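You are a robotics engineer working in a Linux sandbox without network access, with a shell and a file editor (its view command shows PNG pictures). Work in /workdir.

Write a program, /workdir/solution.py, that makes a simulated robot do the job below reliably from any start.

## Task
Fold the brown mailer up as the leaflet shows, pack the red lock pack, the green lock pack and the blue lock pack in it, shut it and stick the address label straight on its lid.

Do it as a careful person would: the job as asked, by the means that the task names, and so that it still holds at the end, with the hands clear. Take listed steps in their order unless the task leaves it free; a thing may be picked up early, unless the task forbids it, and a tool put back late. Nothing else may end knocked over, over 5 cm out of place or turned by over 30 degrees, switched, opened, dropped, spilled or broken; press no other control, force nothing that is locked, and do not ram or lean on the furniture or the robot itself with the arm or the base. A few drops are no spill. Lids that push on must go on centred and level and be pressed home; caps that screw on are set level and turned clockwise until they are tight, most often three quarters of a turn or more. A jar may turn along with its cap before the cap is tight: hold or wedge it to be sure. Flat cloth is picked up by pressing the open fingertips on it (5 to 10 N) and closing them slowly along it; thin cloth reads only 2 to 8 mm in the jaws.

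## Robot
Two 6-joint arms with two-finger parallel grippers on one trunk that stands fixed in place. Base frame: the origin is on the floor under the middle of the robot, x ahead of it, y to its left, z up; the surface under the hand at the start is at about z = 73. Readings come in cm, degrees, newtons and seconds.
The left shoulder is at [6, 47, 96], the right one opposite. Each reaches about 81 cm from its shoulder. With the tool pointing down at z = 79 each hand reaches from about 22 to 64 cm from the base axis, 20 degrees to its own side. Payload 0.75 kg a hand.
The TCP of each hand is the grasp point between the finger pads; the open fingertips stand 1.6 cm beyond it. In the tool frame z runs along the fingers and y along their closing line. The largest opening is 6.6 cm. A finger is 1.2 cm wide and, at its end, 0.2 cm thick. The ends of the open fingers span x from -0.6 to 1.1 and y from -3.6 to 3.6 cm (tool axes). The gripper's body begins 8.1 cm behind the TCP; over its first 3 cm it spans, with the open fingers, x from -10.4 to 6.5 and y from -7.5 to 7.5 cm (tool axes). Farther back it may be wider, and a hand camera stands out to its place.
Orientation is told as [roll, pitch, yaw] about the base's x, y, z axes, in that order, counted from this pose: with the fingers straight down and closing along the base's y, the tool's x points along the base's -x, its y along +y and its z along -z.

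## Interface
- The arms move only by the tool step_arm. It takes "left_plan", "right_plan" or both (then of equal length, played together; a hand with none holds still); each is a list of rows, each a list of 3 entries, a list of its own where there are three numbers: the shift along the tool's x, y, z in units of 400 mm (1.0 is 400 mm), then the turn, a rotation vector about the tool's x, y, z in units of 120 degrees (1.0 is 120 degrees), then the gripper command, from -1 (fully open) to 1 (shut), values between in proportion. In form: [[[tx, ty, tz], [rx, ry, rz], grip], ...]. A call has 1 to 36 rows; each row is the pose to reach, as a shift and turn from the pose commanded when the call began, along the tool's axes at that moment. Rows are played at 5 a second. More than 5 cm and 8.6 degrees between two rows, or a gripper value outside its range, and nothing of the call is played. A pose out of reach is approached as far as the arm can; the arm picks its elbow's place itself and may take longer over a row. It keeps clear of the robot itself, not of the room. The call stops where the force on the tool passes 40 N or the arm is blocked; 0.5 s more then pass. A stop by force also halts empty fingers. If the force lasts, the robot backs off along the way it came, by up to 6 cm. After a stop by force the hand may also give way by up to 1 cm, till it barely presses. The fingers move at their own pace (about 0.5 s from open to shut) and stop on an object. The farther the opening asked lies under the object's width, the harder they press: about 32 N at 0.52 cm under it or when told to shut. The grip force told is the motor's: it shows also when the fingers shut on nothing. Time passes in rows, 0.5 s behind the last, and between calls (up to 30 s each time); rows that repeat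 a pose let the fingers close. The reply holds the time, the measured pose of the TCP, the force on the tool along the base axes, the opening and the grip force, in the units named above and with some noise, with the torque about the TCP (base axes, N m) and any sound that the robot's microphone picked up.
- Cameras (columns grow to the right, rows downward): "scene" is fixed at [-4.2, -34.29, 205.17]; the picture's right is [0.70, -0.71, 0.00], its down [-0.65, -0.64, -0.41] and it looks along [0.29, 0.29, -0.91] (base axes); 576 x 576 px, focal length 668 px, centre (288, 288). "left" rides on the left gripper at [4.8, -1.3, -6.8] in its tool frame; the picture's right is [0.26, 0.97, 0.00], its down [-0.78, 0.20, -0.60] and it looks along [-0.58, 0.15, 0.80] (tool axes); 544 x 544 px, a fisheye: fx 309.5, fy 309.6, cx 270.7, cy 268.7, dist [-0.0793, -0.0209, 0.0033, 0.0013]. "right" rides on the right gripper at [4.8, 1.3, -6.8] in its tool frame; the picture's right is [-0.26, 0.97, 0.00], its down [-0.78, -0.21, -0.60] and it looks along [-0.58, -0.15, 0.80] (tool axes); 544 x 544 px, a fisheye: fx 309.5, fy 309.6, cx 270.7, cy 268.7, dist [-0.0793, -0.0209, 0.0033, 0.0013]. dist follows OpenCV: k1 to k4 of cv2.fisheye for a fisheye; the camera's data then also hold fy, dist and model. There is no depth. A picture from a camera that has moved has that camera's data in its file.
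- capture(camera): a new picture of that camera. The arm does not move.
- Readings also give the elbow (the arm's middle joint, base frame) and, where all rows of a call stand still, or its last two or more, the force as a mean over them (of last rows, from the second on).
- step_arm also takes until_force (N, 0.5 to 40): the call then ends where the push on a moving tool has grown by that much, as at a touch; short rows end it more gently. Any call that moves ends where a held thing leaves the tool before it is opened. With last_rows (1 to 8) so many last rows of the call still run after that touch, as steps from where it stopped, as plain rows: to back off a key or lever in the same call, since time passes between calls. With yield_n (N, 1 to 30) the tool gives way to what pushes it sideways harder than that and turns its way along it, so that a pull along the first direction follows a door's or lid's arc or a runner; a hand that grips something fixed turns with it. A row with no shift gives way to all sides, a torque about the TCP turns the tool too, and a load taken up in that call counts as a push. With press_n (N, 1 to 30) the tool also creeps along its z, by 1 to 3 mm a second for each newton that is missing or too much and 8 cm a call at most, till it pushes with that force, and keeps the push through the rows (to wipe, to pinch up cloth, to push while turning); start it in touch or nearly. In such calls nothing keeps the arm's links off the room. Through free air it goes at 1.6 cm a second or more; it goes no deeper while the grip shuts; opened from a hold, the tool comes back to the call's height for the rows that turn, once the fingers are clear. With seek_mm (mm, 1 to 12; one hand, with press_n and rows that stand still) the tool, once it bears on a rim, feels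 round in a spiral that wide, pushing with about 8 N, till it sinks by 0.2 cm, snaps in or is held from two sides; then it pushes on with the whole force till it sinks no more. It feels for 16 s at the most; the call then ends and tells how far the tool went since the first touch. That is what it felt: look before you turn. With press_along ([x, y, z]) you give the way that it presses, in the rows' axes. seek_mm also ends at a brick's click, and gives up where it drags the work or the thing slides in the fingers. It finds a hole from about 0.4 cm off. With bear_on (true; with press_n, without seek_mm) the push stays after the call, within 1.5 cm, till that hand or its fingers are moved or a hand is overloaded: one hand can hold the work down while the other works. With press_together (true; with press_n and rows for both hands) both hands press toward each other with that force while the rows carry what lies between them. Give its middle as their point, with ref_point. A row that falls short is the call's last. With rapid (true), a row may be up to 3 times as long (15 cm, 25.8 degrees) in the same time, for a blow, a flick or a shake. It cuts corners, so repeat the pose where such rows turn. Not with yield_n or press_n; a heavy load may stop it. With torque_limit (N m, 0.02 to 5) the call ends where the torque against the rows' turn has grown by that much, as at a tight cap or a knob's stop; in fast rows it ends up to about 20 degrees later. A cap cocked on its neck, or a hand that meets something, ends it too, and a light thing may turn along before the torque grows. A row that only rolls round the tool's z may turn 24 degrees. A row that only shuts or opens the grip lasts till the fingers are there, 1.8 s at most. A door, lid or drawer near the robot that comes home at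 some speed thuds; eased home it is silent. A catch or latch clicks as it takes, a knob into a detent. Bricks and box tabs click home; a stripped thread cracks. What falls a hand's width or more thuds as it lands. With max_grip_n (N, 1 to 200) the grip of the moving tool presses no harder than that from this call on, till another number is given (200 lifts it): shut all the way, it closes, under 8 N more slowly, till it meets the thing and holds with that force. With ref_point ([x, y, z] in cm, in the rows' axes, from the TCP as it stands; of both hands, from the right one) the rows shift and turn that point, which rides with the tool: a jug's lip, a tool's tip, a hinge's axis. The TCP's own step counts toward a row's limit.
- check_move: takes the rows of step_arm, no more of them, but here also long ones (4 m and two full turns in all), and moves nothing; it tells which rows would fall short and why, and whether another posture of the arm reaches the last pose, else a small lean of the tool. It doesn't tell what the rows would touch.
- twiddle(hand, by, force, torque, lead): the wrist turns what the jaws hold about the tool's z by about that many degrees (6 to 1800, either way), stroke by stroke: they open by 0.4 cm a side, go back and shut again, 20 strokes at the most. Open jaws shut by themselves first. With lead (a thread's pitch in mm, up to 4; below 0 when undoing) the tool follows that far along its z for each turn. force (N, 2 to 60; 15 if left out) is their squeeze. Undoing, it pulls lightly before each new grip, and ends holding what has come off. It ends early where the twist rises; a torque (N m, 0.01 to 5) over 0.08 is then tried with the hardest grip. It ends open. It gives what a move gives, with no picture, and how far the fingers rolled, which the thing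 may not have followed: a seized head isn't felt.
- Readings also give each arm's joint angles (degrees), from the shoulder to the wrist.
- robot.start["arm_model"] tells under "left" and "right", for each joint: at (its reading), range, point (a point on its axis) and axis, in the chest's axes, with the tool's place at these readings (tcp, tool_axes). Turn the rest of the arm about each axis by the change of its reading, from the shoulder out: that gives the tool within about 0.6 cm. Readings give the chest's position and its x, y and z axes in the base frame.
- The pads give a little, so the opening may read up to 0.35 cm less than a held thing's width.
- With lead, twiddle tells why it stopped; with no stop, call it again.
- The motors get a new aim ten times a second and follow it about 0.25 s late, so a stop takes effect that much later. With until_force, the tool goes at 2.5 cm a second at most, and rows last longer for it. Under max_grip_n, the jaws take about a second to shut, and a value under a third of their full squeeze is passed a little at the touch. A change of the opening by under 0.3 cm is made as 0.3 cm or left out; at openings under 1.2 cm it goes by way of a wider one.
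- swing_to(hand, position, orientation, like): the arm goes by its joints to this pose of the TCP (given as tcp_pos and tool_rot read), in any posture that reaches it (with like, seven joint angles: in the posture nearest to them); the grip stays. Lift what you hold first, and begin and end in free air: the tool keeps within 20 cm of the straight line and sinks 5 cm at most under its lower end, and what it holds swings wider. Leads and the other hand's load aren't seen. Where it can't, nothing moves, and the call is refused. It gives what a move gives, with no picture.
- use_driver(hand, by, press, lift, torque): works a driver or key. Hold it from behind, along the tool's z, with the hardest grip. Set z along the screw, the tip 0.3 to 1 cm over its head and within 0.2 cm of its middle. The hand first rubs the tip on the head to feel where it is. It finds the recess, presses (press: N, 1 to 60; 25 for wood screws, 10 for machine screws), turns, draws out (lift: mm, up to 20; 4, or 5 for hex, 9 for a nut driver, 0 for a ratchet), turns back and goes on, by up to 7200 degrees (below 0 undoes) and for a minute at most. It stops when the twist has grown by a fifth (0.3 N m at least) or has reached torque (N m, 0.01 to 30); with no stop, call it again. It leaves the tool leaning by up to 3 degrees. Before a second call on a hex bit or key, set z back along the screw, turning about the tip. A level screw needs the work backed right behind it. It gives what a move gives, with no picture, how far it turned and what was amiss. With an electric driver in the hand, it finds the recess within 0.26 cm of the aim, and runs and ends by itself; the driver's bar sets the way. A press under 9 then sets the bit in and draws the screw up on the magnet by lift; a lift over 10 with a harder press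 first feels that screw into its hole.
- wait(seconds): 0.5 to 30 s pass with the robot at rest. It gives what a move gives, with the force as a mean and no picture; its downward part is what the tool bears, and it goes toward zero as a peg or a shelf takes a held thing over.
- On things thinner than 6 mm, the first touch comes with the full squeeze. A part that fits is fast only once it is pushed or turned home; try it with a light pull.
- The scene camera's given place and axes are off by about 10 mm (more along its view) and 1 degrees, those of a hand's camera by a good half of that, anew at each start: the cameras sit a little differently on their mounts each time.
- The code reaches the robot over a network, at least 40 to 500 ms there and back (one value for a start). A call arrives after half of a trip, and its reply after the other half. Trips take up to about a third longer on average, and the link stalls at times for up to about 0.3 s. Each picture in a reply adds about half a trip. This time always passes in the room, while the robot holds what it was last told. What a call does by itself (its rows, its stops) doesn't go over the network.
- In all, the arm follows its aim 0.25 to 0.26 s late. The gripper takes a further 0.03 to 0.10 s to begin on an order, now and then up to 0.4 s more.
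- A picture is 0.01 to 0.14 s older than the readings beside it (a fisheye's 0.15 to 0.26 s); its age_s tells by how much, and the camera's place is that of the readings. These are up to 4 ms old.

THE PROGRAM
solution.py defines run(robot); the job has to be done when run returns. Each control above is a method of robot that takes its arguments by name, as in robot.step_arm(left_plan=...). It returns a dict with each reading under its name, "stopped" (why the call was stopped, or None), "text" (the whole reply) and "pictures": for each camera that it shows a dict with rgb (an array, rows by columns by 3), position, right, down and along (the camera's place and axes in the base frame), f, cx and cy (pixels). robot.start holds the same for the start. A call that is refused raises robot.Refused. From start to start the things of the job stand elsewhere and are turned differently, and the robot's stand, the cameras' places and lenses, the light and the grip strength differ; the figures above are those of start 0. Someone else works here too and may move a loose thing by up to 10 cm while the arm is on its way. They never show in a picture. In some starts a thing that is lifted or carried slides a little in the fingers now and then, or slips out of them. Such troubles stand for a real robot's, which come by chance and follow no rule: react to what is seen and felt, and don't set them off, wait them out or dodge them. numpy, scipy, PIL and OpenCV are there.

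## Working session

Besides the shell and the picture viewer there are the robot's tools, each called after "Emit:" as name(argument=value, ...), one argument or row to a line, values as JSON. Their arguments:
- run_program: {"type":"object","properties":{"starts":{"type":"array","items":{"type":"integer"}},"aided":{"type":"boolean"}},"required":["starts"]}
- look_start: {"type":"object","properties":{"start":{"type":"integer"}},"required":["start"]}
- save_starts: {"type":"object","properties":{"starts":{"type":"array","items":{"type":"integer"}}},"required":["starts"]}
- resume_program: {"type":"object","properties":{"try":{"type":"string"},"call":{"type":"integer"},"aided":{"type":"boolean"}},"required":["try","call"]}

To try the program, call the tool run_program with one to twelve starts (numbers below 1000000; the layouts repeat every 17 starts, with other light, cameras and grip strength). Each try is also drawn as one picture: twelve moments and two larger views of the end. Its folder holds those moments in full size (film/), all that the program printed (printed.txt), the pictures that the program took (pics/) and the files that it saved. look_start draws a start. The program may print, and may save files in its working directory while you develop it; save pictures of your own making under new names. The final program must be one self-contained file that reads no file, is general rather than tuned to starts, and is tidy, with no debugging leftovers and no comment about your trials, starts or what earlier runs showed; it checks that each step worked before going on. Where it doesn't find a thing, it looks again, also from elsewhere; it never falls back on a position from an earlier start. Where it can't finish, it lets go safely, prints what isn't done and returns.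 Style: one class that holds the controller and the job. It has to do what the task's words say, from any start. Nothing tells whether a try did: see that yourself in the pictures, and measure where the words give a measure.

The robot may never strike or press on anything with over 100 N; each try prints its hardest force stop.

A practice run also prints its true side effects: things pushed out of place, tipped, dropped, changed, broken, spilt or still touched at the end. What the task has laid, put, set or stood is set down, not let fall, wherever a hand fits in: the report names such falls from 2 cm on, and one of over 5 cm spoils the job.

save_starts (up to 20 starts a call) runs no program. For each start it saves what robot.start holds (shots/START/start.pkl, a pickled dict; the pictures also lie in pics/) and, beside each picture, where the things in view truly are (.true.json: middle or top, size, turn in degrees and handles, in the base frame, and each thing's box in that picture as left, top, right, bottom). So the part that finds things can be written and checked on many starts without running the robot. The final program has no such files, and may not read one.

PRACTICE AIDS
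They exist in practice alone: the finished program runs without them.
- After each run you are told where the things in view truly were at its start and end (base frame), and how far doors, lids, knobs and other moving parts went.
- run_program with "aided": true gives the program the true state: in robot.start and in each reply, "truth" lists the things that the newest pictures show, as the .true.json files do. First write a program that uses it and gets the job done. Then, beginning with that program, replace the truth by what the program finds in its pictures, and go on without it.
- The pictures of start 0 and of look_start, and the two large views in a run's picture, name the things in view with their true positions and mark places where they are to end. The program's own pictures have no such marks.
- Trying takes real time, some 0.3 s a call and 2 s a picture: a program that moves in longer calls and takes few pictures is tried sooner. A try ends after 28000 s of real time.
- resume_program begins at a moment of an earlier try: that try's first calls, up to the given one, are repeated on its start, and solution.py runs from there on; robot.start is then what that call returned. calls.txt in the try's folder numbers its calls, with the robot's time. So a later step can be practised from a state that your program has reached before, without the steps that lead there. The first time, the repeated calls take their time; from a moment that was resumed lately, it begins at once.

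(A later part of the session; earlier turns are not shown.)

```bash
cd /workdir; cat src/20_vision.py src/25_things.py
```

```text
    # ------------------------------------------------------------------ pictures

    @staticmethod
    def camera_pose(shot):
        axes = np.stack([shot['right'], shot['down'], shot['along']], 1)
        return frame(Rotation.from_matrix(axes).as_matrix(), shot['position'])

    def picture(self, hand):
        return self.develop(hand, self.robot.capture(camera=hand)['pictures'][hand])

    def develop(self, hand, shot):
        """A view: the picture, its camera's true pose, its colours and what the hands may hide."""
        joints = self.joints(hand, self.camera_pose(shot) @ inverse(self.mount[hand]))
        view = dict(hand=hand, joints=joints, lens=np.array(shot['dist']), rgb=shot['rgb'],
                    focus=np.array([shot['f'], shot['fy']]), centre=np.array([shot['cx'], shot['cy']]))
        self.place_camera(view)
        smooth = np.log(gaussian_filter(shot['rgb'].astype(np.float32), (0.8, 0.8, 0)) + 4)
        view['light'] = smooth.mean(-1)
        view['hidden'] = self.hidden_by_hands(view)
        tint = np.stack([smooth[..., 0] - smooth[..., 2], smooth[..., 0] - smooth[..., 1]], -1)
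        if hand not in self.grey:
            self.grey[hand] = self.table_tint(view, tint)
        warm, red = np.moveaxis(tint - self.grey[hand], -1, 0)
        view['warm'], view['red'] = warm, red
        view['card'] = (np.clip((warm - 0.08) / 0.24, 0, 1) * np.clip((0.62 * warm + 0.14 - red) / 0.08, 0, 1)
                        * np.clip((view['light'] - 2.9) / 0.3, 0, 1))
        return view

    def place_camera(self, view):
        hand = view['hand']
        view['pose'] = self.forward(hand, view['joints'] + self.offset[hand]) @ self.mount[hand] @ self.mount_error[hand]

    def table_tint(self, view, tint):
        """The colour cast of this camera, from the greyer part of what lies on the table."""
        spots = np.array([[x, y, TABLE] for x in range(20, 60) for y in range(-30, 30)])
        pixels = self.project(view, spots)
        clear = (self.sample(view['hidden'], pixels, 1) < 0.5) & (self.sample(view['light'], pixels) > 4.2)
        tints = np.stack([self.sample(tint[..., k], pixels[clear]) for k in range(2)], 1)
        return np.median(tints[tints[:, 0] < np.percentile(tints[:, 0], 10) + 0.15], axis=0)

    @staticmethod
    def project(view, points, pose=None):
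        seen = carry(inverse(view['pose'] if pose is None else pose), points)
        radius = np.hypot(seen[..., 0], seen[..., 1]) + 1e-9
        angle = np.arctan2(radius, seen[..., 2])
        near = np.minimum(angle, 1.3)
        bent = near * np.polyval(np.r_[view['lens'][::-1], 1], near * near) + angle - near
        return view['centre'] + view['focus'] * seen[..., :2] * (bent / radius)[..., None]

    @staticmethod
    def rays(view, pixels):
        """Directions in the base frame along which these pixels look."""
        flat = (np.asarray(pixels, float) - view['centre']) / view['focus']
        bent = np.linalg.norm(flat, axis=-1, keepdims=True) + 1e-9
        angles = np.linspace(0, 1.3, 200)
        angle = np.interp(bent, angles * np.polyval(np.r_[view['lens'][::-1], 1], angles ** 2), angles)
        return np.concatenate([flat / bent * np.sin(angle), np.cos(angle)], -1) @ view['pose'][:3, :3].T

    @staticmethod
    def sample(image, pixels, beyond=0.0):
        return map_coordinates(image, [pixels[..., 1], pixels[..., 0]], order=1, cval=beyond)

    @staticmethod
    def hand_blocks(width, body=True):
        """The corners of the convex blocks that make up a hand, in its tool frame."""
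        def block(*levels):
            return np.array([[x, y, z] for xs, ys, z in levels for x in xs for y in ys])

        blocks = []
        for s in (1, -1):
            tip = ((-0.3, 0.8), s * (width / 2 + np.array([0, 0.2])), 1.6)
            root = ((-2.7, 2.7), s * (width / 2 + np.array([0.4, 2.8])), -5.3)
            slide = ((-2.7, 2.7), s * (width / 2 + np.array([-1.0, 3.6])), -7.8)
            blocks += [block(tip, root), block(root, slide)]
        if body:
            blocks += [block(((-2.5, 2), (-7.6, 7.6), -7.8), ((-2.5, 2), (-7.6, 7.6), -10.6)),
                       block(((2, 6.6), (-3, 3), -6.8), ((2, 6.6), (-3, 3), -10.5)),
                       block(((-11.8, -2), (-2.4, 2.4), -9.2), ((-11.8, -2), (-2.4, 2.4), -14.3)),
                       block(((-3.5, 3.5), (-3.5, 3.5), -10.6), ((-3.5, 3.5), (-3.5, 3.5), -24))]
        return blocks

    def hidden_by_hands(self, view):
        """A mask of what the hands or the robot's platform may cover, and of the picture's dark rim."""
        hand, mask = view['hand'], np.zeros(view['rgb'].shape[:2], np.uint8)
        own = view['pose'] @ inverse(self.mount[hand] @ self.mount_error[hand])
        blocks = [carry(own, block) for block in self.hand_blocks(self.now[hand + '_width'], body=False)]
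        blocks += [carry(self.tool(OTHER[hand]), block) for block in self.hand_blocks(self.now[OTHER[hand] + '_width'])]
        blocks += [np.array([[x, y + dy, z] for x in (8, 18) for dy in (0, 10) for z in (77.5, 83.7)])
                   for y in range(-50, 50, 10)]
        shares = np.linspace(0, 1, 7)[:, None, None, None]
        for block in blocks:
            points = (block[:, None] * shares + block[None] * (1 - shares)).reshape(-1, 3)
            ahead = unit(carry(inverse(view['pose']), points))[:, 2] > 0.25
            if ahead.sum() > 2:
                cv2.fillConvexPoly(mask, cv2.convexHull(self.project(view, points[ahead]).astype(np.int32)), 1)
        rows, columns = np.indices(mask.shape)
        mask[np.hypot(columns - view['centre'][0], rows - view['centre'][1]) > 292] = 1
        return cv2.dilate(mask, np.ones((13, 13), np.uint8)).astype(np.float32)

    # ------------------------------------------------------------------ the mailer in pictures

    def prepare_blank(self):
        """A map of which panel lies where on the flat blank, and sample points along all outlines."""
        self.panel_map = np.full((1280, 1280), -1, np.int16)
        rim = []
        for index, (_, _, _, outline) in enumerate(PANELS.values()):
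            outline = np.array(outline, float)
            cv2.fillPoly(self.panel_map, [np.round((outline[:, ::-1] + 32) * 20).astype(np.int32)], index)
            for a, b in zip(outline, np.roll(outline, -1, 0)):
                length = np.linalg.norm(b - a)
                if length > 1.2:
                    rim += [[index, *(a + (b - a) * share / length), CARD / 2, *(b - a) / length, 0]
                            for share in np.linspace(0.4, length - 0.4, int(length / 0.55))]
        rim = np.array(rim)
        self.rings = [np.array([[*np.add(a, np.subtract(b, a) * share), CARD / 2] for a, b in zip(outline, outline[1:] + outline[:1])
                                for share in (0, 0.25, 0.5, 0.75)]) for *_, outline in PANELS.values()]
        self.rim_panel, self.rim_point, self.rim_along = rim[:, 0].astype(int), rim[:, 1:4], rim[:, 4:]

    @staticmethod
    def panel_poses(box, fold):
        """For each panel, the pose that takes the flat blank's coordinates to where it is."""
        poses = {'base': box}
        for name, (parent, crease, (x, y), _) in list(PANELS.items())[1:]:
            pivot, cross = np.array([x * crease, y * crease, CARD / 2]), np.array([[0, 0, -x], [0, 0, -y], [x, y, 0]])
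            rotation = np.eye(3) + sin(fold[name]) * cross + (1 - cos(fold[name])) * cross @ cross
            poses[name] = poses[parent] @ frame(rotation, pivot - rotation @ pivot)
        return np.array(list(poses.values()))

    def first_hit(self, poses, eye, directions):
        """For each ray, the index of the nearest panel that it meets (-1 for none) and how far off that is."""
        hit, depth = np.full(len(directions), -1), np.full(len(directions), np.inf)
        for index, pose in enumerate(poses):
            start, along = (eye - pose[:3, 3]) @ pose[:3, :3], directions @ pose[:3, :3]
            reach = (CARD / 2 - start[2]) / (along[:, 2] + 1e-9)
            cells = np.clip((start[:2] + reach[:, None] * along[:, :2] + 32) * 20 + 0.5, 0, 1279).astype(int)
            met = (self.panel_map[cells[:, 0], cells[:, 1]] == index) & (reach > 0) & (reach < depth)
            hit[met], depth[met] = index, reach[met]
        return hit, depth

    @staticmethod
    def placed(poses, panels, points):
        return np.einsum('nij,nj->ni', poses[panels, :3, :3], points) + poses[panels, :3, 3]

    def contour(self, view, poses):
        """The card's visible edges: panel, point on the blank, pixel, outward normal, and whether free of card behind."""
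        eye, panels = view['pose'][:3, 3], self.rim_panel
        points = self.placed(poses, panels, self.rim_point)
        along = np.einsum('nij,nj->ni', poses[panels, :3, :3], self.rim_along)
        sight = unit(points - eye)
        across = unit(np.cross(along, sight))
        (one, near), (two, far) = (self.first_hit(poses, eye, unit(sight + s * 0.013 * across)) for s in (1, -1))
        flip = one == panels
        across[flip] *= -1
        beyond, gap = np.where(flip, two, one), np.where(flip, far, near) - np.linalg.norm(points - eye, axis=1)
        normals = poses[:, :3, 2]
        flush = (beyond >= 0) & (np.abs((normals[panels] * normals[beyond]).sum(1)) > 0.93) & (np.abs(gap) < 1.0)
        keep = ((one == panels) != (two == panels)) & ~flush & (gap > -0.8)
        flat = self.rim_point + np.sign((normals[panels] * across).sum(1))[:, None] * [0, 0, CARD / 2]
        points = self.placed(poses, panels, flat)
        pixels = self.project(view, points)
        tangent = unit(self.project(view, points + 0.05 * along) - pixels)
        normal = tangent[:, ::-1] * [1, -1]
        normal *= np.sign(((self.project(view, points + 0.05 * across) - pixels) * normal).sum(1))[:, None]
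        keep &= self.sample(view['hidden'], pixels, 1) < 0.5
        return panels[keep], flat[keep], pixels[keep], normal[keep], beyond[keep] < 0

    def match_edges(self, view, poses, reach):
        """Where the picture shows each predicted edge, searched along its normal."""
        panels, flat, pixels, normal, free = self.contour(view, poses)
        steps = np.arange(-reach - 4, reach + 4.1, 0.5)
        line = pixels[:, None] + steps[:, None] * normal[:, None]
        card, light = self.sample(view['card'], line), self.sample(view['light'], line)
        covered = self.sample(view['hidden'], line, 1) > 0.5
        outline = 0.5 * (card[:, :-16] - card[:, 16:]) * 0.5 + 0.4 * (card[:, 4:-12] - card[:, 12:-4])
        outline += 0.35 * (card[:, 6:-10] - card[:, 10:-6])
        inner = np.minimum(np.abs(light[:, 6:-10] - light[:, 10:-6]) * 4, 1) * np.minimum(card[:, 2:-14], card[:, 14:-2])
        score = np.where(free[:, None], outline, inner) * ~covered[:, 8:-8]
        best = (score * (1 - 0.4 * (steps[8:-8] / reach) ** 2)).argmax(1)
        found = score[np.arange(len(best)), best] > np.where(free, 0.4, 0.25)
        return dict(panels=panels, flat=flat, normal=normal, free=free, found=found,
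                    pixels=pixels + steps[8:-8][best][:, None] * normal)

    def track(self, views, box, fold, loose=None, box_spread=3.0, camera_spread=(0.3, 0.08), reaches=(16, 10, 6, 4, 3)):
        """Fit the box's place, the loose creases (name: spread) and a small error of each camera to the edges.

        Gives the box, the creases, the cameras' poses and the last matches, with how far off each is.
        """
        loose = loose or {}
        spread = np.r_[box_spread * np.array([1, 1, 4]), list(loose.values()),
                       np.tile(np.repeat(camera_spread, 3), len(views))]

        def unpack(x):
            x = x * spread
            angles = {**fold, **{name: fold[name] + change for name, change in zip(loose, x[3:])}}
            errors = x[3 + len(loose):].reshape(-1, 6)
            cameras = [view['pose'] @ frame(turn(e[:3]), e[3:]) for view, e in zip(views, errors)]
            return box @ frame(turn([0, 0, x[2]]), [x[0], x[1], 0]), angles, cameras

        def misses(x):
            place, angles, cameras = unpack(x)
            poses = self.panel_poses(place, angles)
            return np.concatenate([((self.project(view, self.placed(poses, m['panels'], m['flat']), camera)
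                                     - m['pixels']) * m['normal']).sum(1)
                                   for view, camera, m in zip(views, cameras, matches)])

        x = np.zeros(len(spread))
        for reach in reaches:
            place, angles, cameras = unpack(x)
            poses = self.panel_poses(place, angles)
            matches = [self.match_edges({**view, 'pose': camera}, poses, reach) for view, camera in zip(views, cameras)]
            edges = {key: np.concatenate([m[key] for m in matches]) for key in ('panels', 'free', 'found')}
            miss = misses(x)
            slope = np.stack([(misses(x + 1e-3 * step) - miss) * 1e3 for step in np.eye(len(x))], 1)
            scale, step = max(1.0, reach / 4), np.zeros(len(x))
            for _ in range(8):
                weight = edges['found'] * np.where(edges['free'], 1, 0.4) / (1 + ((miss + slope @ step) / scale) ** 2)
                weighted = slope.T * weight / (3 * scale) ** 2
                step = -np.linalg.solve(weighted @ slope + np.eye(len(x)), weighted @ miss + x)
            x = x + step
        edges['miss'] = np.abs(misses(x))
        edges['good'] = edges['found'] & (edges['miss'] < 2)
        return (*unpack(x), edges)

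    def search(self, views, fold, around, span, turns, grain):
        """The place of the box, within a span of a guess, that best covers the brown in the views."""
        poses, probes = self.panel_poses(around, fold), []
        for view in views:
            panels, flat, pixels, normal, free = self.contour({**view, 'hidden': 0 * view['hidden']}, poses)
            take = np.flatnonzero(free)[::max(1, free.sum() // 70)]
            points = self.placed(poses, panels[take], flat[take])
            depth = np.linalg.norm(points - view['pose'][:3, 3], axis=1, keepdims=True)
            outward = unit(self.rays(view, pixels[take] + 2 * normal[take]) - self.rays(view, pixels[take]))
            inside, outside = (carry(inverse(around), points + s * outward * (0.6 * grain + 0.01 * depth)) for s in (-1, 1))
            evidence = np.where(view['hidden'] > 0.5, 0, 2 * view['card'] - 1)
            probes.append((view, gaussian_filter(evidence, 2), inside, outside))
        steps = np.arange(-span, span + 0.01, grain)
        shifts = np.array([[x, y, 0] for x in steps for y in steps])
        best, most = around, -np.inf
        for yaw in turns:
            turned, score = around @ frame(turn([0, 0, yaw])), 0
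            for view, evidence, inside, outside in probes:
                card, clear = (self.sample(evidence, self.project(view, carry(turned, points) + shifts[:, None]))
                               for points in (inside, outside))
                score = score + (card + np.minimum(card, -clear)).sum(1)
            if score.max() > most:
                best, most = frame(None, shifts[score.argmax()]) @ turned, score.max()
        return best

    def cover(self, views, box, fold):
        """How many more brown pixels than others the mailer would cover in these views."""
        points = [carry(pose, ring) for pose, ring in zip(self.panel_poses(box, fold), self.rings)]
        ends, total = np.cumsum([len(ring) for ring in self.rings])[:-1], 0.0
        for view in views:
            mask = np.zeros(view['card'].shape, np.uint8)
            for ring in np.split(np.round(self.project(view, np.concatenate(points)) * 4).astype(np.int32), ends):
                cv2.fillPoly(mask, [ring], 1, shift=2)
            total += ((2 * view['card'] - 1) * (1 - view['hidden']))[mask > 0].sum()
        return total

    def scan(self, views, box, fold, name, span):
        """The angle of a crease, within a span of the expected one, that suits the views best."""
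        moving = [NAMES.index(name)]
        for index, (parent, *_) in enumerate(PANELS.values()):
            moving += [index] * (parent in [NAMES[other] for other in moving])

        def score(angle):
            angles = {**fold, name: angle}
            matches = [self.match_edges(view, self.panel_poses(box, angles), 3) for view in views]
            edges = sum((m['found'][np.isin(m['panels'], moving)] - 0.45).sum() for m in matches)
            return self.cover(views, box, angles) + 60 * edges - 4 * abs(angle - fold[name])

        return max([fold[name], *(angle for angle in range(-55, 126, 5) if abs(angle - fold[name]) <= span)], key=score)

    # ------------------------------------------------------------------ calibration

    def calibrate(self):
        """Find the flat blank, and from views of it the joints' offsets and the cameras' seats."""
        stations = (([33, 17, 92], [0, 10, 0]), ([31, 14, 85], [0, 0, -45]), ([32, 13, 85], [32, 0, 0]),
                    ([33, 17, 85], [25, 0, 90]), ([31, 18, 85], [0, 0, 75]))
        views = []
        for point, angles in stations:
            self.move(**{hand: self.tip(hand, np.subtract(point, TABLE * UP), angles, OPEN, place=FLOOR)
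                         for hand in SIDE}, pace=4.0, rest=2)
            views += [self.picture(hand) for hand in SIDE]
        if not self.adjust(views):
            raise Failed('the flat mailer was not found')
        return views

    def see_fingertips(self, views):
        """The pixels of the open fingers' outermost corners, which stay dark in all views of one hand."""
        light = np.max([view['light'] for view in views], 0)
        expected, found = self.project(views[0], TIPS, self.mount[views[0]['hand']]), []
        for pixel, other in zip(expected, expected[::-1]):
            x, y = np.round(pixel).astype(int) - 40
            patch = light[y:y + 90, x:x + 80]
            parts = cv2.connectedComponents((patch < np.percentile(patch, [4, 70]).mean()).astype(np.uint8))[1]
            finger = np.argwhere(parts == np.bincount(parts[-1], minlength=2)[1:].argmax() + 1)[:, ::-1] + [x, y]
            reach = finger @ [0.6 * np.sign(other[0] - pixel[0]), -1]
            found.append(finger[reach > reach.max() - 1].mean(0) if len(finger) else pixel)
        return np.array(found)

    def sight_blank(self, view, span):
        """The camera's pose in the box frame, from a view of the flat blank; None if its edges don't fit."""
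        start = self.search([view], self.fold, self.box, span, np.arange(-3, 3.1) * span, span / 4)
        _, _, (camera,), edges = self.track([view], start, self.fold, box_spread=1e-3, camera_spread=(span, span / 3),
                                            reaches=(24, 20, 14, 9, 6, 4, 3))
        return inverse(start) @ camera if edges['good'].sum() > max(40, 0.4 * len(edges['good'])) else None

    def adjust(self, views):
        """Fit the joints' offsets, the cameras' seats and the blank's place to these views; whether they agree."""
        own = {hand: [view for view in views if view['hand'] == hand] for hand in SIDE}
        tips = {hand: self.see_fingertips(own[hand]) for hand in SIDE}
        spread = np.tile([1.2, 1.2, 1.5, 2.5, 2.5, 2.5, 0.6, 0.6, 0.6, 0.4, 0.4, 0.7], 2)

        def misses(x):
            self.box, found = on_table(*x[:3]), []
            for hand, values in zip(SIDE, x[3:].reshape(2, 12)):
                self.offset[hand], self.mount_error[hand] = values[:6], frame(turn(values[6:9]), values[9:])
                found += [*(self.project(own[hand][0], TIPS, self.mount[hand] @ self.mount_error[hand]) - tips[hand]).ravel() / 2]
            for view in views:
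                self.place_camera(view)
            for view, seen in sightings:
                error = view['pose'] @ inverse(self.box @ seen)
                below = np.r_[view['pose'][:2, 3] + 6 * view['pose'][:2, 2], TABLE]
                found += [*(carry(error, below) - below) / 0.1, *turn_of(error[:3, :3]) / 0.4]
            return np.r_[x[3:] / spread, found]

        sightings = []
        x = least_squares(misses, np.zeros(27)).x
        misses(x)
        box = self.search(views[:2], self.fold, on_table(28, 0, 5), 18, range(-48, 49, 6), 2.0)
        x[:3] = *box[:2, 3], heading(box)
        for span in (3, 1.5):
            misses(x)
            sightings = [(view, seen) for view in views for seen in [self.sight_blank(view, span)] if seen is not None]
            for loss in ('linear', 'soft_l1'):
                x = least_squares(misses, x, loss=loss, f_scale=1.5).x
        errors = np.linalg.norm(misses(x)[32:].reshape(-1, 6), axis=1)
        say('   calibrated',misses(x)[24:32].round(1),errors.round(1),self.offset,{h:m[:3,3] for h,m in self.mount_error.items()})
        return all(sum(view['hand'] == hand and error < 5 for (view, _), error in zip(sightings, errors)) >= 4
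                   for hand in SIDE)

    # ------------------------------------------------------------------ packs and label in pictures

    @staticmethod
    def paint(view, colour):
        """Where the picture shows a pack's colour."""
        warm, red = view['warm'], view['red']
        mask = {'red': (red > 0.7) & (warm > 0.7), 'green': (red < -0.4) & (warm - red > 0.1),
                'blue': (warm < -0.55) & (warm - red < -0.25)}[colour]
        mask = (mask & (view['hidden'] < 0.5) & (view['light'] > 2.6)).astype(np.uint8)
        return cv2.morphologyEx(mask, cv2.MORPH_OPEN, np.ones((2, 2), np.uint8), anchor=(0, 0)) & mask

    def on_level(self, view, pixels, height):
        """The points that these pixels show, if they lie this high over the table."""
        eye, rays = view['pose'][:3, 3], self.rays(view, pixels)
        return eye + rays * ((TABLE + height - eye[2]) / np.minimum(rays[..., 2:], -1e-3))

    def see_pack(self, view, colour, level=0.0):
        """A pack's pose from its outline and how well that is seen, or None."""
        pixels = np.argwhere(self.paint(view, colour))[:, ::-1]
        spots = self.on_level(view, pixels, level + 1.5)
        near = (spots[:, 0] > 14) & (spots[:, 0] < 72) & (spots[:, 1] > -28) & (spots[:, 1] < 44)
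        pixels, spots, found = pixels[near], spots[near], []
        while len(pixels) > 40 and len(found) < 3:
            part = np.linalg.norm(spots - np.median(spots[np.linalg.norm(spots - spots[0], axis=1) < 9], 0), axis=1) < 7
            part[0] = True
            if part.sum() > 40:
                found.append(self.fit_pack(view, pixels[part], spots[part].mean(0), level))
            pixels, spots = pixels[~part], spots[~part]
        return max((sight for sight in found if sight[1] > 0), key=lambda sight: sight[1], default=None)

    def fit_pack(self, view, pixels, middle, level):
        def filled(points):
            hull = cv2.convexHull(np.round(points * 8).astype(np.int32))
            return cv2.fillConvexPoly(np.zeros(view['hidden'].shape, np.uint8), hull, 1, shift=3)

        def pose(x):
            return frame(turn([0, 0, x[2]]), [x[0], x[1], TABLE + level])

        def outline(x):
            return self.project(view, carry(pose(x), corners(PACK)))

        seen, clear = filled(pixels), view['hidden'] < 0.5
        rim = np.argwhere(seen > cv2.erode(seen, np.ones((3, 3), np.uint8)))[::2, ::-1]
        free = self.sample(cv2.dilate(view['hidden'], np.ones((7, 7), np.uint8)), rim) < 0.5

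        def misses(x):
            miss = outside(outline(x), rim)
            return np.r_[np.where(free, miss, np.maximum(miss, 0)), 0.3 * (x[:2] - middle[:2])]

        x = min((least_squares(misses, [*middle[:2], yaw], loss='soft_l1', x_scale=[1, 1, 15], max_nfev=20)
                 for yaw in (0, 60, 120)), key=lambda fit: fit.cost).x
        model = filled(outline(x))
        overlap = (seen & model)[clear].sum() / max(1, (seen | model)[clear].sum())
        shown = model[clear].sum() / max(1, model.sum())
        return pose(x), (overlap > 0.78 and shown > 0.5) * overlap * shown ** 3 * np.sqrt(model.sum())

    def see_packs(self, views, colours=COLOURS):
        """Note the best sighting of each pack in these views; gives the colours that were seen."""
        seen = []
        for colour in colours:
            sights = [sight for sight in (self.see_pack(view, colour) for view in views) if sight]
            if sights:
                self.packs[colour] = max(sights, key=lambda sight: sight[1])[0]
                seen.append(colour)
        return seen

    def spot_label(self, view):
        """Roughly where a view shows the white label on the dark top of its feeder, or None."""
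        xs, ys = np.arange(10, 70, 0.25), np.arange(-62, -12, 0.25)
        grid = np.stack(np.meshgrid(xs, ys, TABLE + FEEDER[2], indexing='ij'), -1)[:, :, 0]
        pixels = self.project(view, grid)
        light = np.where(self.sample(view['hidden'], pixels, 1) > 0.5, np.nan, self.sample(view['light'], pixels))
        light = light.astype(np.float32)
        sides = [[(x, s * 2.6, x, s * 4.2) for x in np.linspace(-1, 4, 6)] for s in (1, -1)]
        sides += [[(4.0, y, x, y) for y in (-2.2, 0, 2.2) for x in (5.5, 8)],
                  [(x, y, 5.5, y) for x in (-4.1, -1.5) for y in (-2.6, 0, 2.6)]]
        best, most = None, 0.45
        for yaw in range(-75, 76, 5):
            def at(x, y):
                a, b = np.round(4 * turn([0, 0, yaw])[:2, :2] @ [x, y]).astype(int) + 40
                return light[a:a + len(xs) - 80, b:b + len(ys) - 80]

            score = np.min([np.mean([np.minimum(at(*p[:2]) - at(*p[2:]), 1.5) for p in side], 0) for side in sides], 0)
            score = gaussian_filter(np.nan_to_num(score), 1)
            if score.max() > most:
                a, b = np.unravel_index(score.argmax(), score.shape)
                best, most = frame(turn([0, 0, yaw]), grid[a + 40, b + 40]), score.max()
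        return best

    def fit_label(self, view, pose, spread, reaches=(12, 8, 5, 3)):
        """Fit the label's pose to its edges (spread: how unsure its turn and shift are); None if they don't show."""
        ends = LABEL / 2 * [[1, 1, 0], [-1, 1, 0], [-1, -1, 0], [1, -1, 0], [1, 1, 0]]
        rim = np.concatenate([np.linspace(a, b, 17)[1:-1] for a, b in zip(ends, ends[1:])])
        outward = np.repeat([[0, 1, 0], [-1, 0, 0], [0, -1, 0], [1, 0, 0]], 15, 0)

        def moved(x):
            return pose @ frame(turn(x[:3] * spread[:3]), x[3:] * spread[3:])

        def misses(x):
            miss = ((self.project(view, carry(moved(x), rim)) - edge) * normal).sum(1)
            return np.r_[miss * found / scale, x]

        x, spread = np.zeros(6), np.array(spread, float)
        for reach in reaches:
            pixels, ahead, beside = (self.project(view, carry(moved(x), rim + 0.1 * step))
                                     for step in (0, np.cross(UP, outward), outward))
            normal = unit(ahead - pixels)[:, ::-1] * [1, -1]
            normal *= np.sign(((beside - pixels) * normal).sum(1))[:, None]
            steps = np.arange(-reach - 3, reach + 3.1, 0.5)
            line = pixels[:, None] + steps[:, None] * normal[:, None]
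            white = self.sample(view['light'], line) - 0.7 * self.sample(view['card'], line)
            drop = np.minimum(white[:, :-12] - white[:, 12:], white[:, 3:-9] - white[:, 9:-3])
            drop *= (white[:, :-12] > np.percentile(white[:, 0], 75) - 0.45) * (self.sample(view['hidden'], line, 1) < 0.5)[:, 6:-6]
            best = (drop * (1 - 0.4 * (steps[6:-6] / reach) ** 2)).argmax(1)
            edge, found = pixels + steps[6:-6][best][:, None] * normal, drop[np.arange(len(rim)), best] > 0.1
            scale = max(1.0, reach / 4)
            x = least_squares(misses, x, loss='cauchy').x
        good = (found & (np.abs(misses(x)[:-6]) < 1.5)).reshape(4, 15).sum(1)
        return moved(x) if good.sum() >= 22 and min(good[0], good[2], max(good[1], good[3])) >= 4 else None
```

```bash
cd /workdir; cat src/30_hands.py src/40_packs.py
```

```text
    # ------------------------------------------------------------------ common moves

    def home(self, hand):
        """Beside and above the mailer, with all of it in the hand camera's view."""
        return self.tip(hand, [2, 18, 20], [25, 0, 80], OPEN, place=on_table(max(31, self.box[0, 3]), self.line, 0))

    def park(self, *hands):
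        self.move(**{hand: self.home(hand) for hand in hands or SIDE}, pace=4.0, rest=1)

    def rise(self, hand, height=4.0, width=None):
        self.move(**{hand: self.shifted(hand, height * UP, width)}, touching=True)

    def strain(self, hand, pose):
        """How far a pose lies out of the arm's easy reach or too near the platform, in cm."""
        joints = self.solve(hand, pose)
        distance, angle = apart(self.forward(hand, joints), pose)
        x, _, z = carry(pose, np.concatenate(self.hand_blocks(OPEN))).T
        cramped = np.maximum([22 - joints[2], 22 - joints[4], abs(joints[5]) - 160], 0).sum() / 10
        return distance + angle / 5 + cramped + max(0, np.minimum(20.3 - x, 86 - z).max())

    def feeder_gap(self, pose):
        """How far an open hand at this pose keeps from the label's feeder."""
        shares = np.linspace(0, 1, 5)[:, None, None, None]
        points = np.concatenate([(block[:, None] * shares + block[None] * (1 - shares)).reshape(-1, 3)
                                 for block in self.hand_blocks(OPEN)])
        x, y, z = carry(inverse(self.label) @ pose, points).T
        return np.max([np.abs(x - 2.7) - 7.2, np.abs(y) - 6, z], 0).min()

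    def look(self, hands=SIDE, loose=None, span=4, views=None):
        """Follow the box and its loose creases (name: how far off it may be) in new pictures; gives the matched edges."""
        loose = loose or {}
        for wide in (False, True, True):
            views, box, fold = views or [self.picture(hand) for hand in hands], self.box, dict(self.fold)
            for reach, grain in [(12, 2.0)] * wide + [(span, 1.0)] * (span > 0):
                box = self.search(views, fold, box, reach, np.arange(-2, 2.1, 0.5 / grain) * reach * grain, grain)
                for name in loose:
                    fold[name] = self.scan(views, box, fold, name, loose[name]) if loose[name] > 9 else fold[name]
            box, fold, _, edges = self.track(views, box, fold, {name: min(span, 12) for name, span in loose.items()})
            if edges['good'][edges['free']].mean() > 0.55:
                self.box, self.fold = box, fold
                return edges
            say('   poor look',edges['good'][edges['free']].mean())
            if wide:
                self.park(*hands)
                views = None
        raise Failed('the mailer was lost from sight')

    def hold(self, hand, point, angles, press=16, above=5.0):
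        """Press the card on the table with the shut fingertips."""
        self.move(**{hand: [self.tip(hand, [*point, z], angles) for z in (above, 1.2)]})
        self.move(**{hand: [self.tip(hand, [*point, CARD], angles, force=-force * UP) for force in (0, press)]},
                  pace=1.0, touching=True)

    def clamp(self, hand, point=(0.5, 20), width=OPEN, press=20):
        """Press this hand's side wall on the table with both open fingertips, so that the blank cannot turn."""
        def at(tilt, height, force=0):
            return self.tip(hand, [*point, height], [10, tilt, -90], width, force=-force * UP)

        self.move(**{hand: [at(4, 6), at(4, 1.5)]})
        heights = []
        for tilt in (4, -4):
            self.move(**{hand: [at(tilt, 0.55), at(tilt, 0.55, 10)]}, pace=1.0, touching=True)
            heights.append(min(self.tip_at(hand, finger)[2] for finger in (-1, 1)))
        tilt = np.clip(np.degrees((heights[1] - heights[0]) / (width + 0.2)), -3, 3)
        self.move(**{hand: at(tilt, np.mean(heights), press)}, touching=True)
        say('   clamp',hand,np.round(heights,2),round(tilt,1),[round(self.tip_at(hand,f)[2],2) for f in (1,-1)],self.now[hand+'_contact_force'],self.now[hand+'_torque'])

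    def unhold(self, hand, shift=(0, 0, 5)):
        self.move(**{hand: [self.shifted(hand, 0.3 * UP), self.shifted(hand, shift)]}, touching=True)

    def drag(self, goal, spot):
        """Slide the flat blank to a place under one fingertip of each hand."""
        start, ways = self.box, {}
        self.move(**{hand: [self.tip(hand, [*spot, z], [0, 0, 0]) for z in (6, 1.2)] for hand in SIDE})
        for hand in SIDE:
            poses = [self.tip(hand, [*spot, CARD], [0, 0, 0], place=between(start, goal, share))[0]
                     for share in (0, 0, 0, 0.33, 0.67, 1)]
            along = unit(poses[-1][:3, 3] - poses[0][:3, 3])
            ways[hand] = [(pose, 0.0, force) for pose, force in zip(poses, [0 * UP, -12 * UP] + [5 * along - 12 * UP] * 4)]
        self.move(**ways, pace=1.2, touching=True)
        self.box = goal
        self.move(**{hand: [self.shifted(hand, z * UP) for z in (0.5, 6)] for hand in SIDE}, touching=True)

    def bring(self, x, spot, within=0.7):
        """Slide the mailer square in front of the robot, this far ahead."""
        goal = on_table(x, self.line, 0)
        for _ in range(5):
            if np.max(np.divide(apart(self.box, goal), [within, 3 * within])) < 1:
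                return
            self.drag(goal, spot)
            self.park()
            self.look()
        raise Failed('the mailer could not be brought into place')

    # ------------------------------------------------------------------ handling the packs

    def pack_grasp(self, pack, yaw, pitch, height=0.0, width=OPEN):
        return self.tip('left', [0, 0, 0.7 + height], [0, pitch, yaw], width, place=pack)

    def choose_grasp(self, pack, goals):
        """The grasp (yaw, pitch) and the first of the goals that the left hand reaches with it."""
        def cost(place, yaw, pitch):
            pose = self.pack_grasp(place, yaw, pitch)[0]
            x, y, z = carry(pose, np.concatenate(self.hand_blocks(OPEN))).T
            leaflet = np.minimum(x - 60 - 0.3 * (z - TABLE), min(27, place[1, 3]) - y).max()
            along, across, ahead = carry(inverse(lid), np.stack([x, y, z], 1)).T
            behind = np.min([along - 12, 30 - along, 14 - np.abs(across), 0.5 - ahead], 0).max()
            return self.strain('left', pose) + 0.3 * max(0, leaflet) + 0.3 * max(0, behind)

        lid = self.panel_poses(self.box, self.fold)[NAMES.index('lid')]
        grasps = [(yaw, pitch) for pitch in (0, 12, -12, 25, -25, 35, -35) for yaw in (0, 180)]
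        costs = {grasp: cost(pack, *grasp) + abs(grasp[1]) / 200 for grasp in grasps}
        options = []
        for goal in goals:
            for grasp in sorted(grasps, key=costs.get)[:6]:
                options.append((costs[grasp] + cost(goal, *grasp), grasp, goal))
                if options[-1][0] < 0.3:
                    return options[-1][1:]
        return min(options, key=lambda option: option[0])[1:]

    def draw_out(self, colour):
        """Slide a pack that the jaws cannot get at toward the middle of the arm's reach, under the shut fingertips."""
        def at(point, angles, force=(0, 0, 0)):
            return self.tip('left', point, angles, place=FLOOR, force=force)

        top = self.packs[colour][:3, 3] + (PACK[2] - TABLE) * UP
        way = np.array([np.sign(42 - top[0]), 0, 0])
        angles = min(([0, ahead, spin] for spin in (0, 90) for ahead in (-15, 15, -25, 25, -35, 35)),
                     key=lambda angles: round(self.strain('left', at(top, angles)[0]), 1))
        self.move(left=[at(top + z * UP, angles) for z in (8, 1)])
        self.move(left=[at(top, angles), at(top, angles, -8 * UP), at(top + 6.5 * way, angles, 3 * way - 8 * UP)],
                  pace=1.0, touching=True)
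        self.unhold('left', 8 * UP)
        self.find_packs([colour])

    def pick(self, colour, goals):
        """Take up a pack so that it can be set on one of the goals; gives the grasp and that goal."""
        for _ in range(6):
            grasp, goal = self.choose_grasp(self.packs[colour], goals)
            before = self.packs[colour]
            if self.strain('left', self.pack_grasp(before, *grasp)[0]) > 0.6:
                self.draw_out(colour)
                continue
            self.move(left=self.pack_grasp(before, *grasp, 8), pace=4.0, rest=2)
            sight = self.see_pack(self.picture('left'), colour, before[2, 3] - TABLE)
            if sight is None:
                self.find_packs([colour])
                continue
            pack = sight[0] if sight[0][:3, 0] @ before[:3, 0] > 0 else sight[0] @ frame(turn([0, 0, 180]))
            self.packs[colour] = pack
            if np.max(np.divide(apart(pack, before), [2, 15])) > 1:
                continue
            self.go(left=self.pack_grasp(pack, *grasp, 2.2))
            self.move(left=self.pack_grasp(pack, *grasp), pace=1.5)
            self.grip('left', 3.5)
            held = abs(self.now['left_width'] - PACK[1]) < 0.6
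            if held and self.move(left=self.pack_grasp(pack, *grasp, 3, 3.5), touching=True):
                return grasp, goal
            self.grip('left', OPEN)
            self.rise('left', 6)
        raise Failed(f'the {colour} pack could not be picked up')

    def set_down(self, colour, grasp, goal, way=(), width=OPEN):
        """Carry the held pack by way of some places, lower it on its goal and let go; whether it was held till then."""
        def held():
            return self.now['left_width'] > PACK[1] - 0.6

        way = [self.pack_grasp(place, *grasp, 0, 3.5) for place in way] + [self.pack_grasp(goal, *grasp, 2.6, 3.5)]
        for _ in range(2):
            if self.go(left=way) or not held():
                break
            way = way[-1:]
        done = held()
        if done:
            self.move(left=self.pack_grasp(goal, *grasp, -0.1, 3.5), pace=1.0, touching=True)
            done, self.packs[colour] = held(), goal
        self.grip('left', width)
        self.rise('left', 7)
        return done

    def find_packs(self, colours=COLOURS):
        """Look over the table with the left hand till these packs have been seen."""
        missing = list(colours)
        for point, angles in (([38, 20, 20], [0, 10, 0]), ([50, 18, 18], [0, 15, 0]), ([30, 24, 16], [0, 0, 0]),
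                              ([44, 24, 20], [10, -3, 70]), ([36, 4, 24], [10, 10, 0])):
            self.move(left=self.tip('left', point, angles, OPEN, place=FLOOR), pace=4.0, rest=2)
            seen = self.see_packs([self.picture('left')], missing)
            missing = [colour for colour in missing if colour not in seen]
            if not missing:
                return
        raise Failed(f'the {missing[0]} pack was not found')

    def clearance(self, place, zones, colour):
        """The gap between a pack at this place and the zones, and that between its grasp and the other packs."""
        rim = carry(place, [[x, y, 0] for x in np.linspace(-3.6, 3.6, 5) for y in (-2.4, 0, 2.4)])
        wide = np.r_[rim, carry(place, [[x, y, 0] for x in (-1.2, 1.2) for y in (-4.0, 4.0)])]
        others = [carry(pack, corners(PACK + [0, 1.5, 0])) for name, pack in self.packs.items() if name != colour]
        return (min(outside(zone, rim).min() for zone in zones),
                min(outside(other, wide).min() for other in others))

    def parking_spots(self, colour, zones):
        """Places for a pack outside the zones, the farthest into the table's far left corner first."""
        spots = []
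        for yaw in (0, 90):
            depth = PACK[yaw // 90] / 2
            for x in np.arange(59.5 - depth, 24, -1.0):
                for y in np.arange(self.leftmost, -5, -1.0):
                    spot = on_table(x, y, yaw)
                    if min(self.clearance(spot, zones, colour)) > 0.2:
                        spots.append(spot)
        spots.sort(key=lambda spot: -spot[1, 3] - 0.5 * spot[0, 3])
        piles = [frame(None, PACK[2] * UP) @ pack for name, pack in self.packs.items()
                 if name != colour and self.clearance(pack, zones, name)[0] > -0.5 and not self.covered(name)]
        return [spot @ frame(turn([0, 0, yaw])) for spot in spots[:8] or piles for yaw in (0, 180)]

    def covered(self, colour):
        """The pack that lies on this one, if any."""
        gaps = {name: pack[:3, 3] - self.packs[colour][:3, 3] for name, pack in self.packs.items()}
        return next((name for name, gap in gaps.items() if gap[2] > 1 and np.hypot(*gap[:2]) < 5), None)

    def put_aside(self, colour, spots):
        if not spots:
            raise Failed(f'there is no room to put the {colour} pack aside')
        if not self.set_down(colour, *self.pick(colour, spots)):
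            self.find_packs([colour])

    def make_room(self, zones):
        """Carry the packs that lie in these zones to free places."""
        for _ in range(8):
            crowding = [colour for colour in COLOURS if self.clearance(self.packs[colour], zones, colour)[0] < -0.5]
            if not crowding:
                return
            colour = max(crowding, key=lambda name: self.packs[name][0, 3])
            self.put_aside(colour, self.parking_spots(colour, zones))
        raise Failed('the packs could not be put aside')

    def work_zones(self):
        """What the blank and the hands sweep while it is folded."""
        return [np.array([[x, y] for x in xs for y in (-40, self.line + reach)])
                for xs, reach in (((10, 51.5), 24.5), ((22, 50.5), 33), ((10, 58), 9))]

    def pack_in(self, colour, point):
        """Carry a pack round the open lid and set it on this point in the box."""
        def beside(x, height):
            return self.box @ frame(turn([-15, 0, 0]), [x, 20, height]) @ frame((inverse(self.box) @ goal)[:3, :3])

        zone = carry(self.box, [[x, y, 0] for x in (-20, 17) for y in (-30, 17)])
        for _ in range(4):
            cover = self.covered(colour)
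            if cover:
                self.put_aside(cover, self.parking_spots(cover, [zone]))
            grasp, goal = self.pick(colour, [self.box @ frame(turn([0, 0, yaw]), point) for yaw in (0, 180)])
            way = [beside(max(0, (inverse(self.box) @ self.packs[colour])[0, 3] - 5), 5), beside(0, 5), beside(0, 8.5),
                   frame(None, (8.5 - point[2]) * UP) @ goal]
            if not self.set_down(colour, grasp, goal, way, 5.6):
                self.move(left=[self.shifted('left', 4 * UP), self.pack_grasp(way[-1], *grasp, 1)])
            self.play([{'left': (self.sent['left'], OPEN)}] * 2)
            sight = self.see_pack(self.picture('left'), colour, point[2])
            say('  in', None if sight is None else ((inverse(self.box) @ sight[0])[:3, 3], heading(inverse(self.box) @ sight[0])))
            self.move(left=[self.pack_grasp(place, *grasp, 1) for place in way[:1:-1]], pace=4.0)
            if sight and (np.abs(carry(inverse(self.box) @ sight[0], corners(PACK))[:, :2]) < [6.2, 8.8]).all():
                self.packs[colour] = sight[0]
                return
            self.find_packs([colour])
        raise Failed(f'the {colour} pack could not be put in the box')
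```

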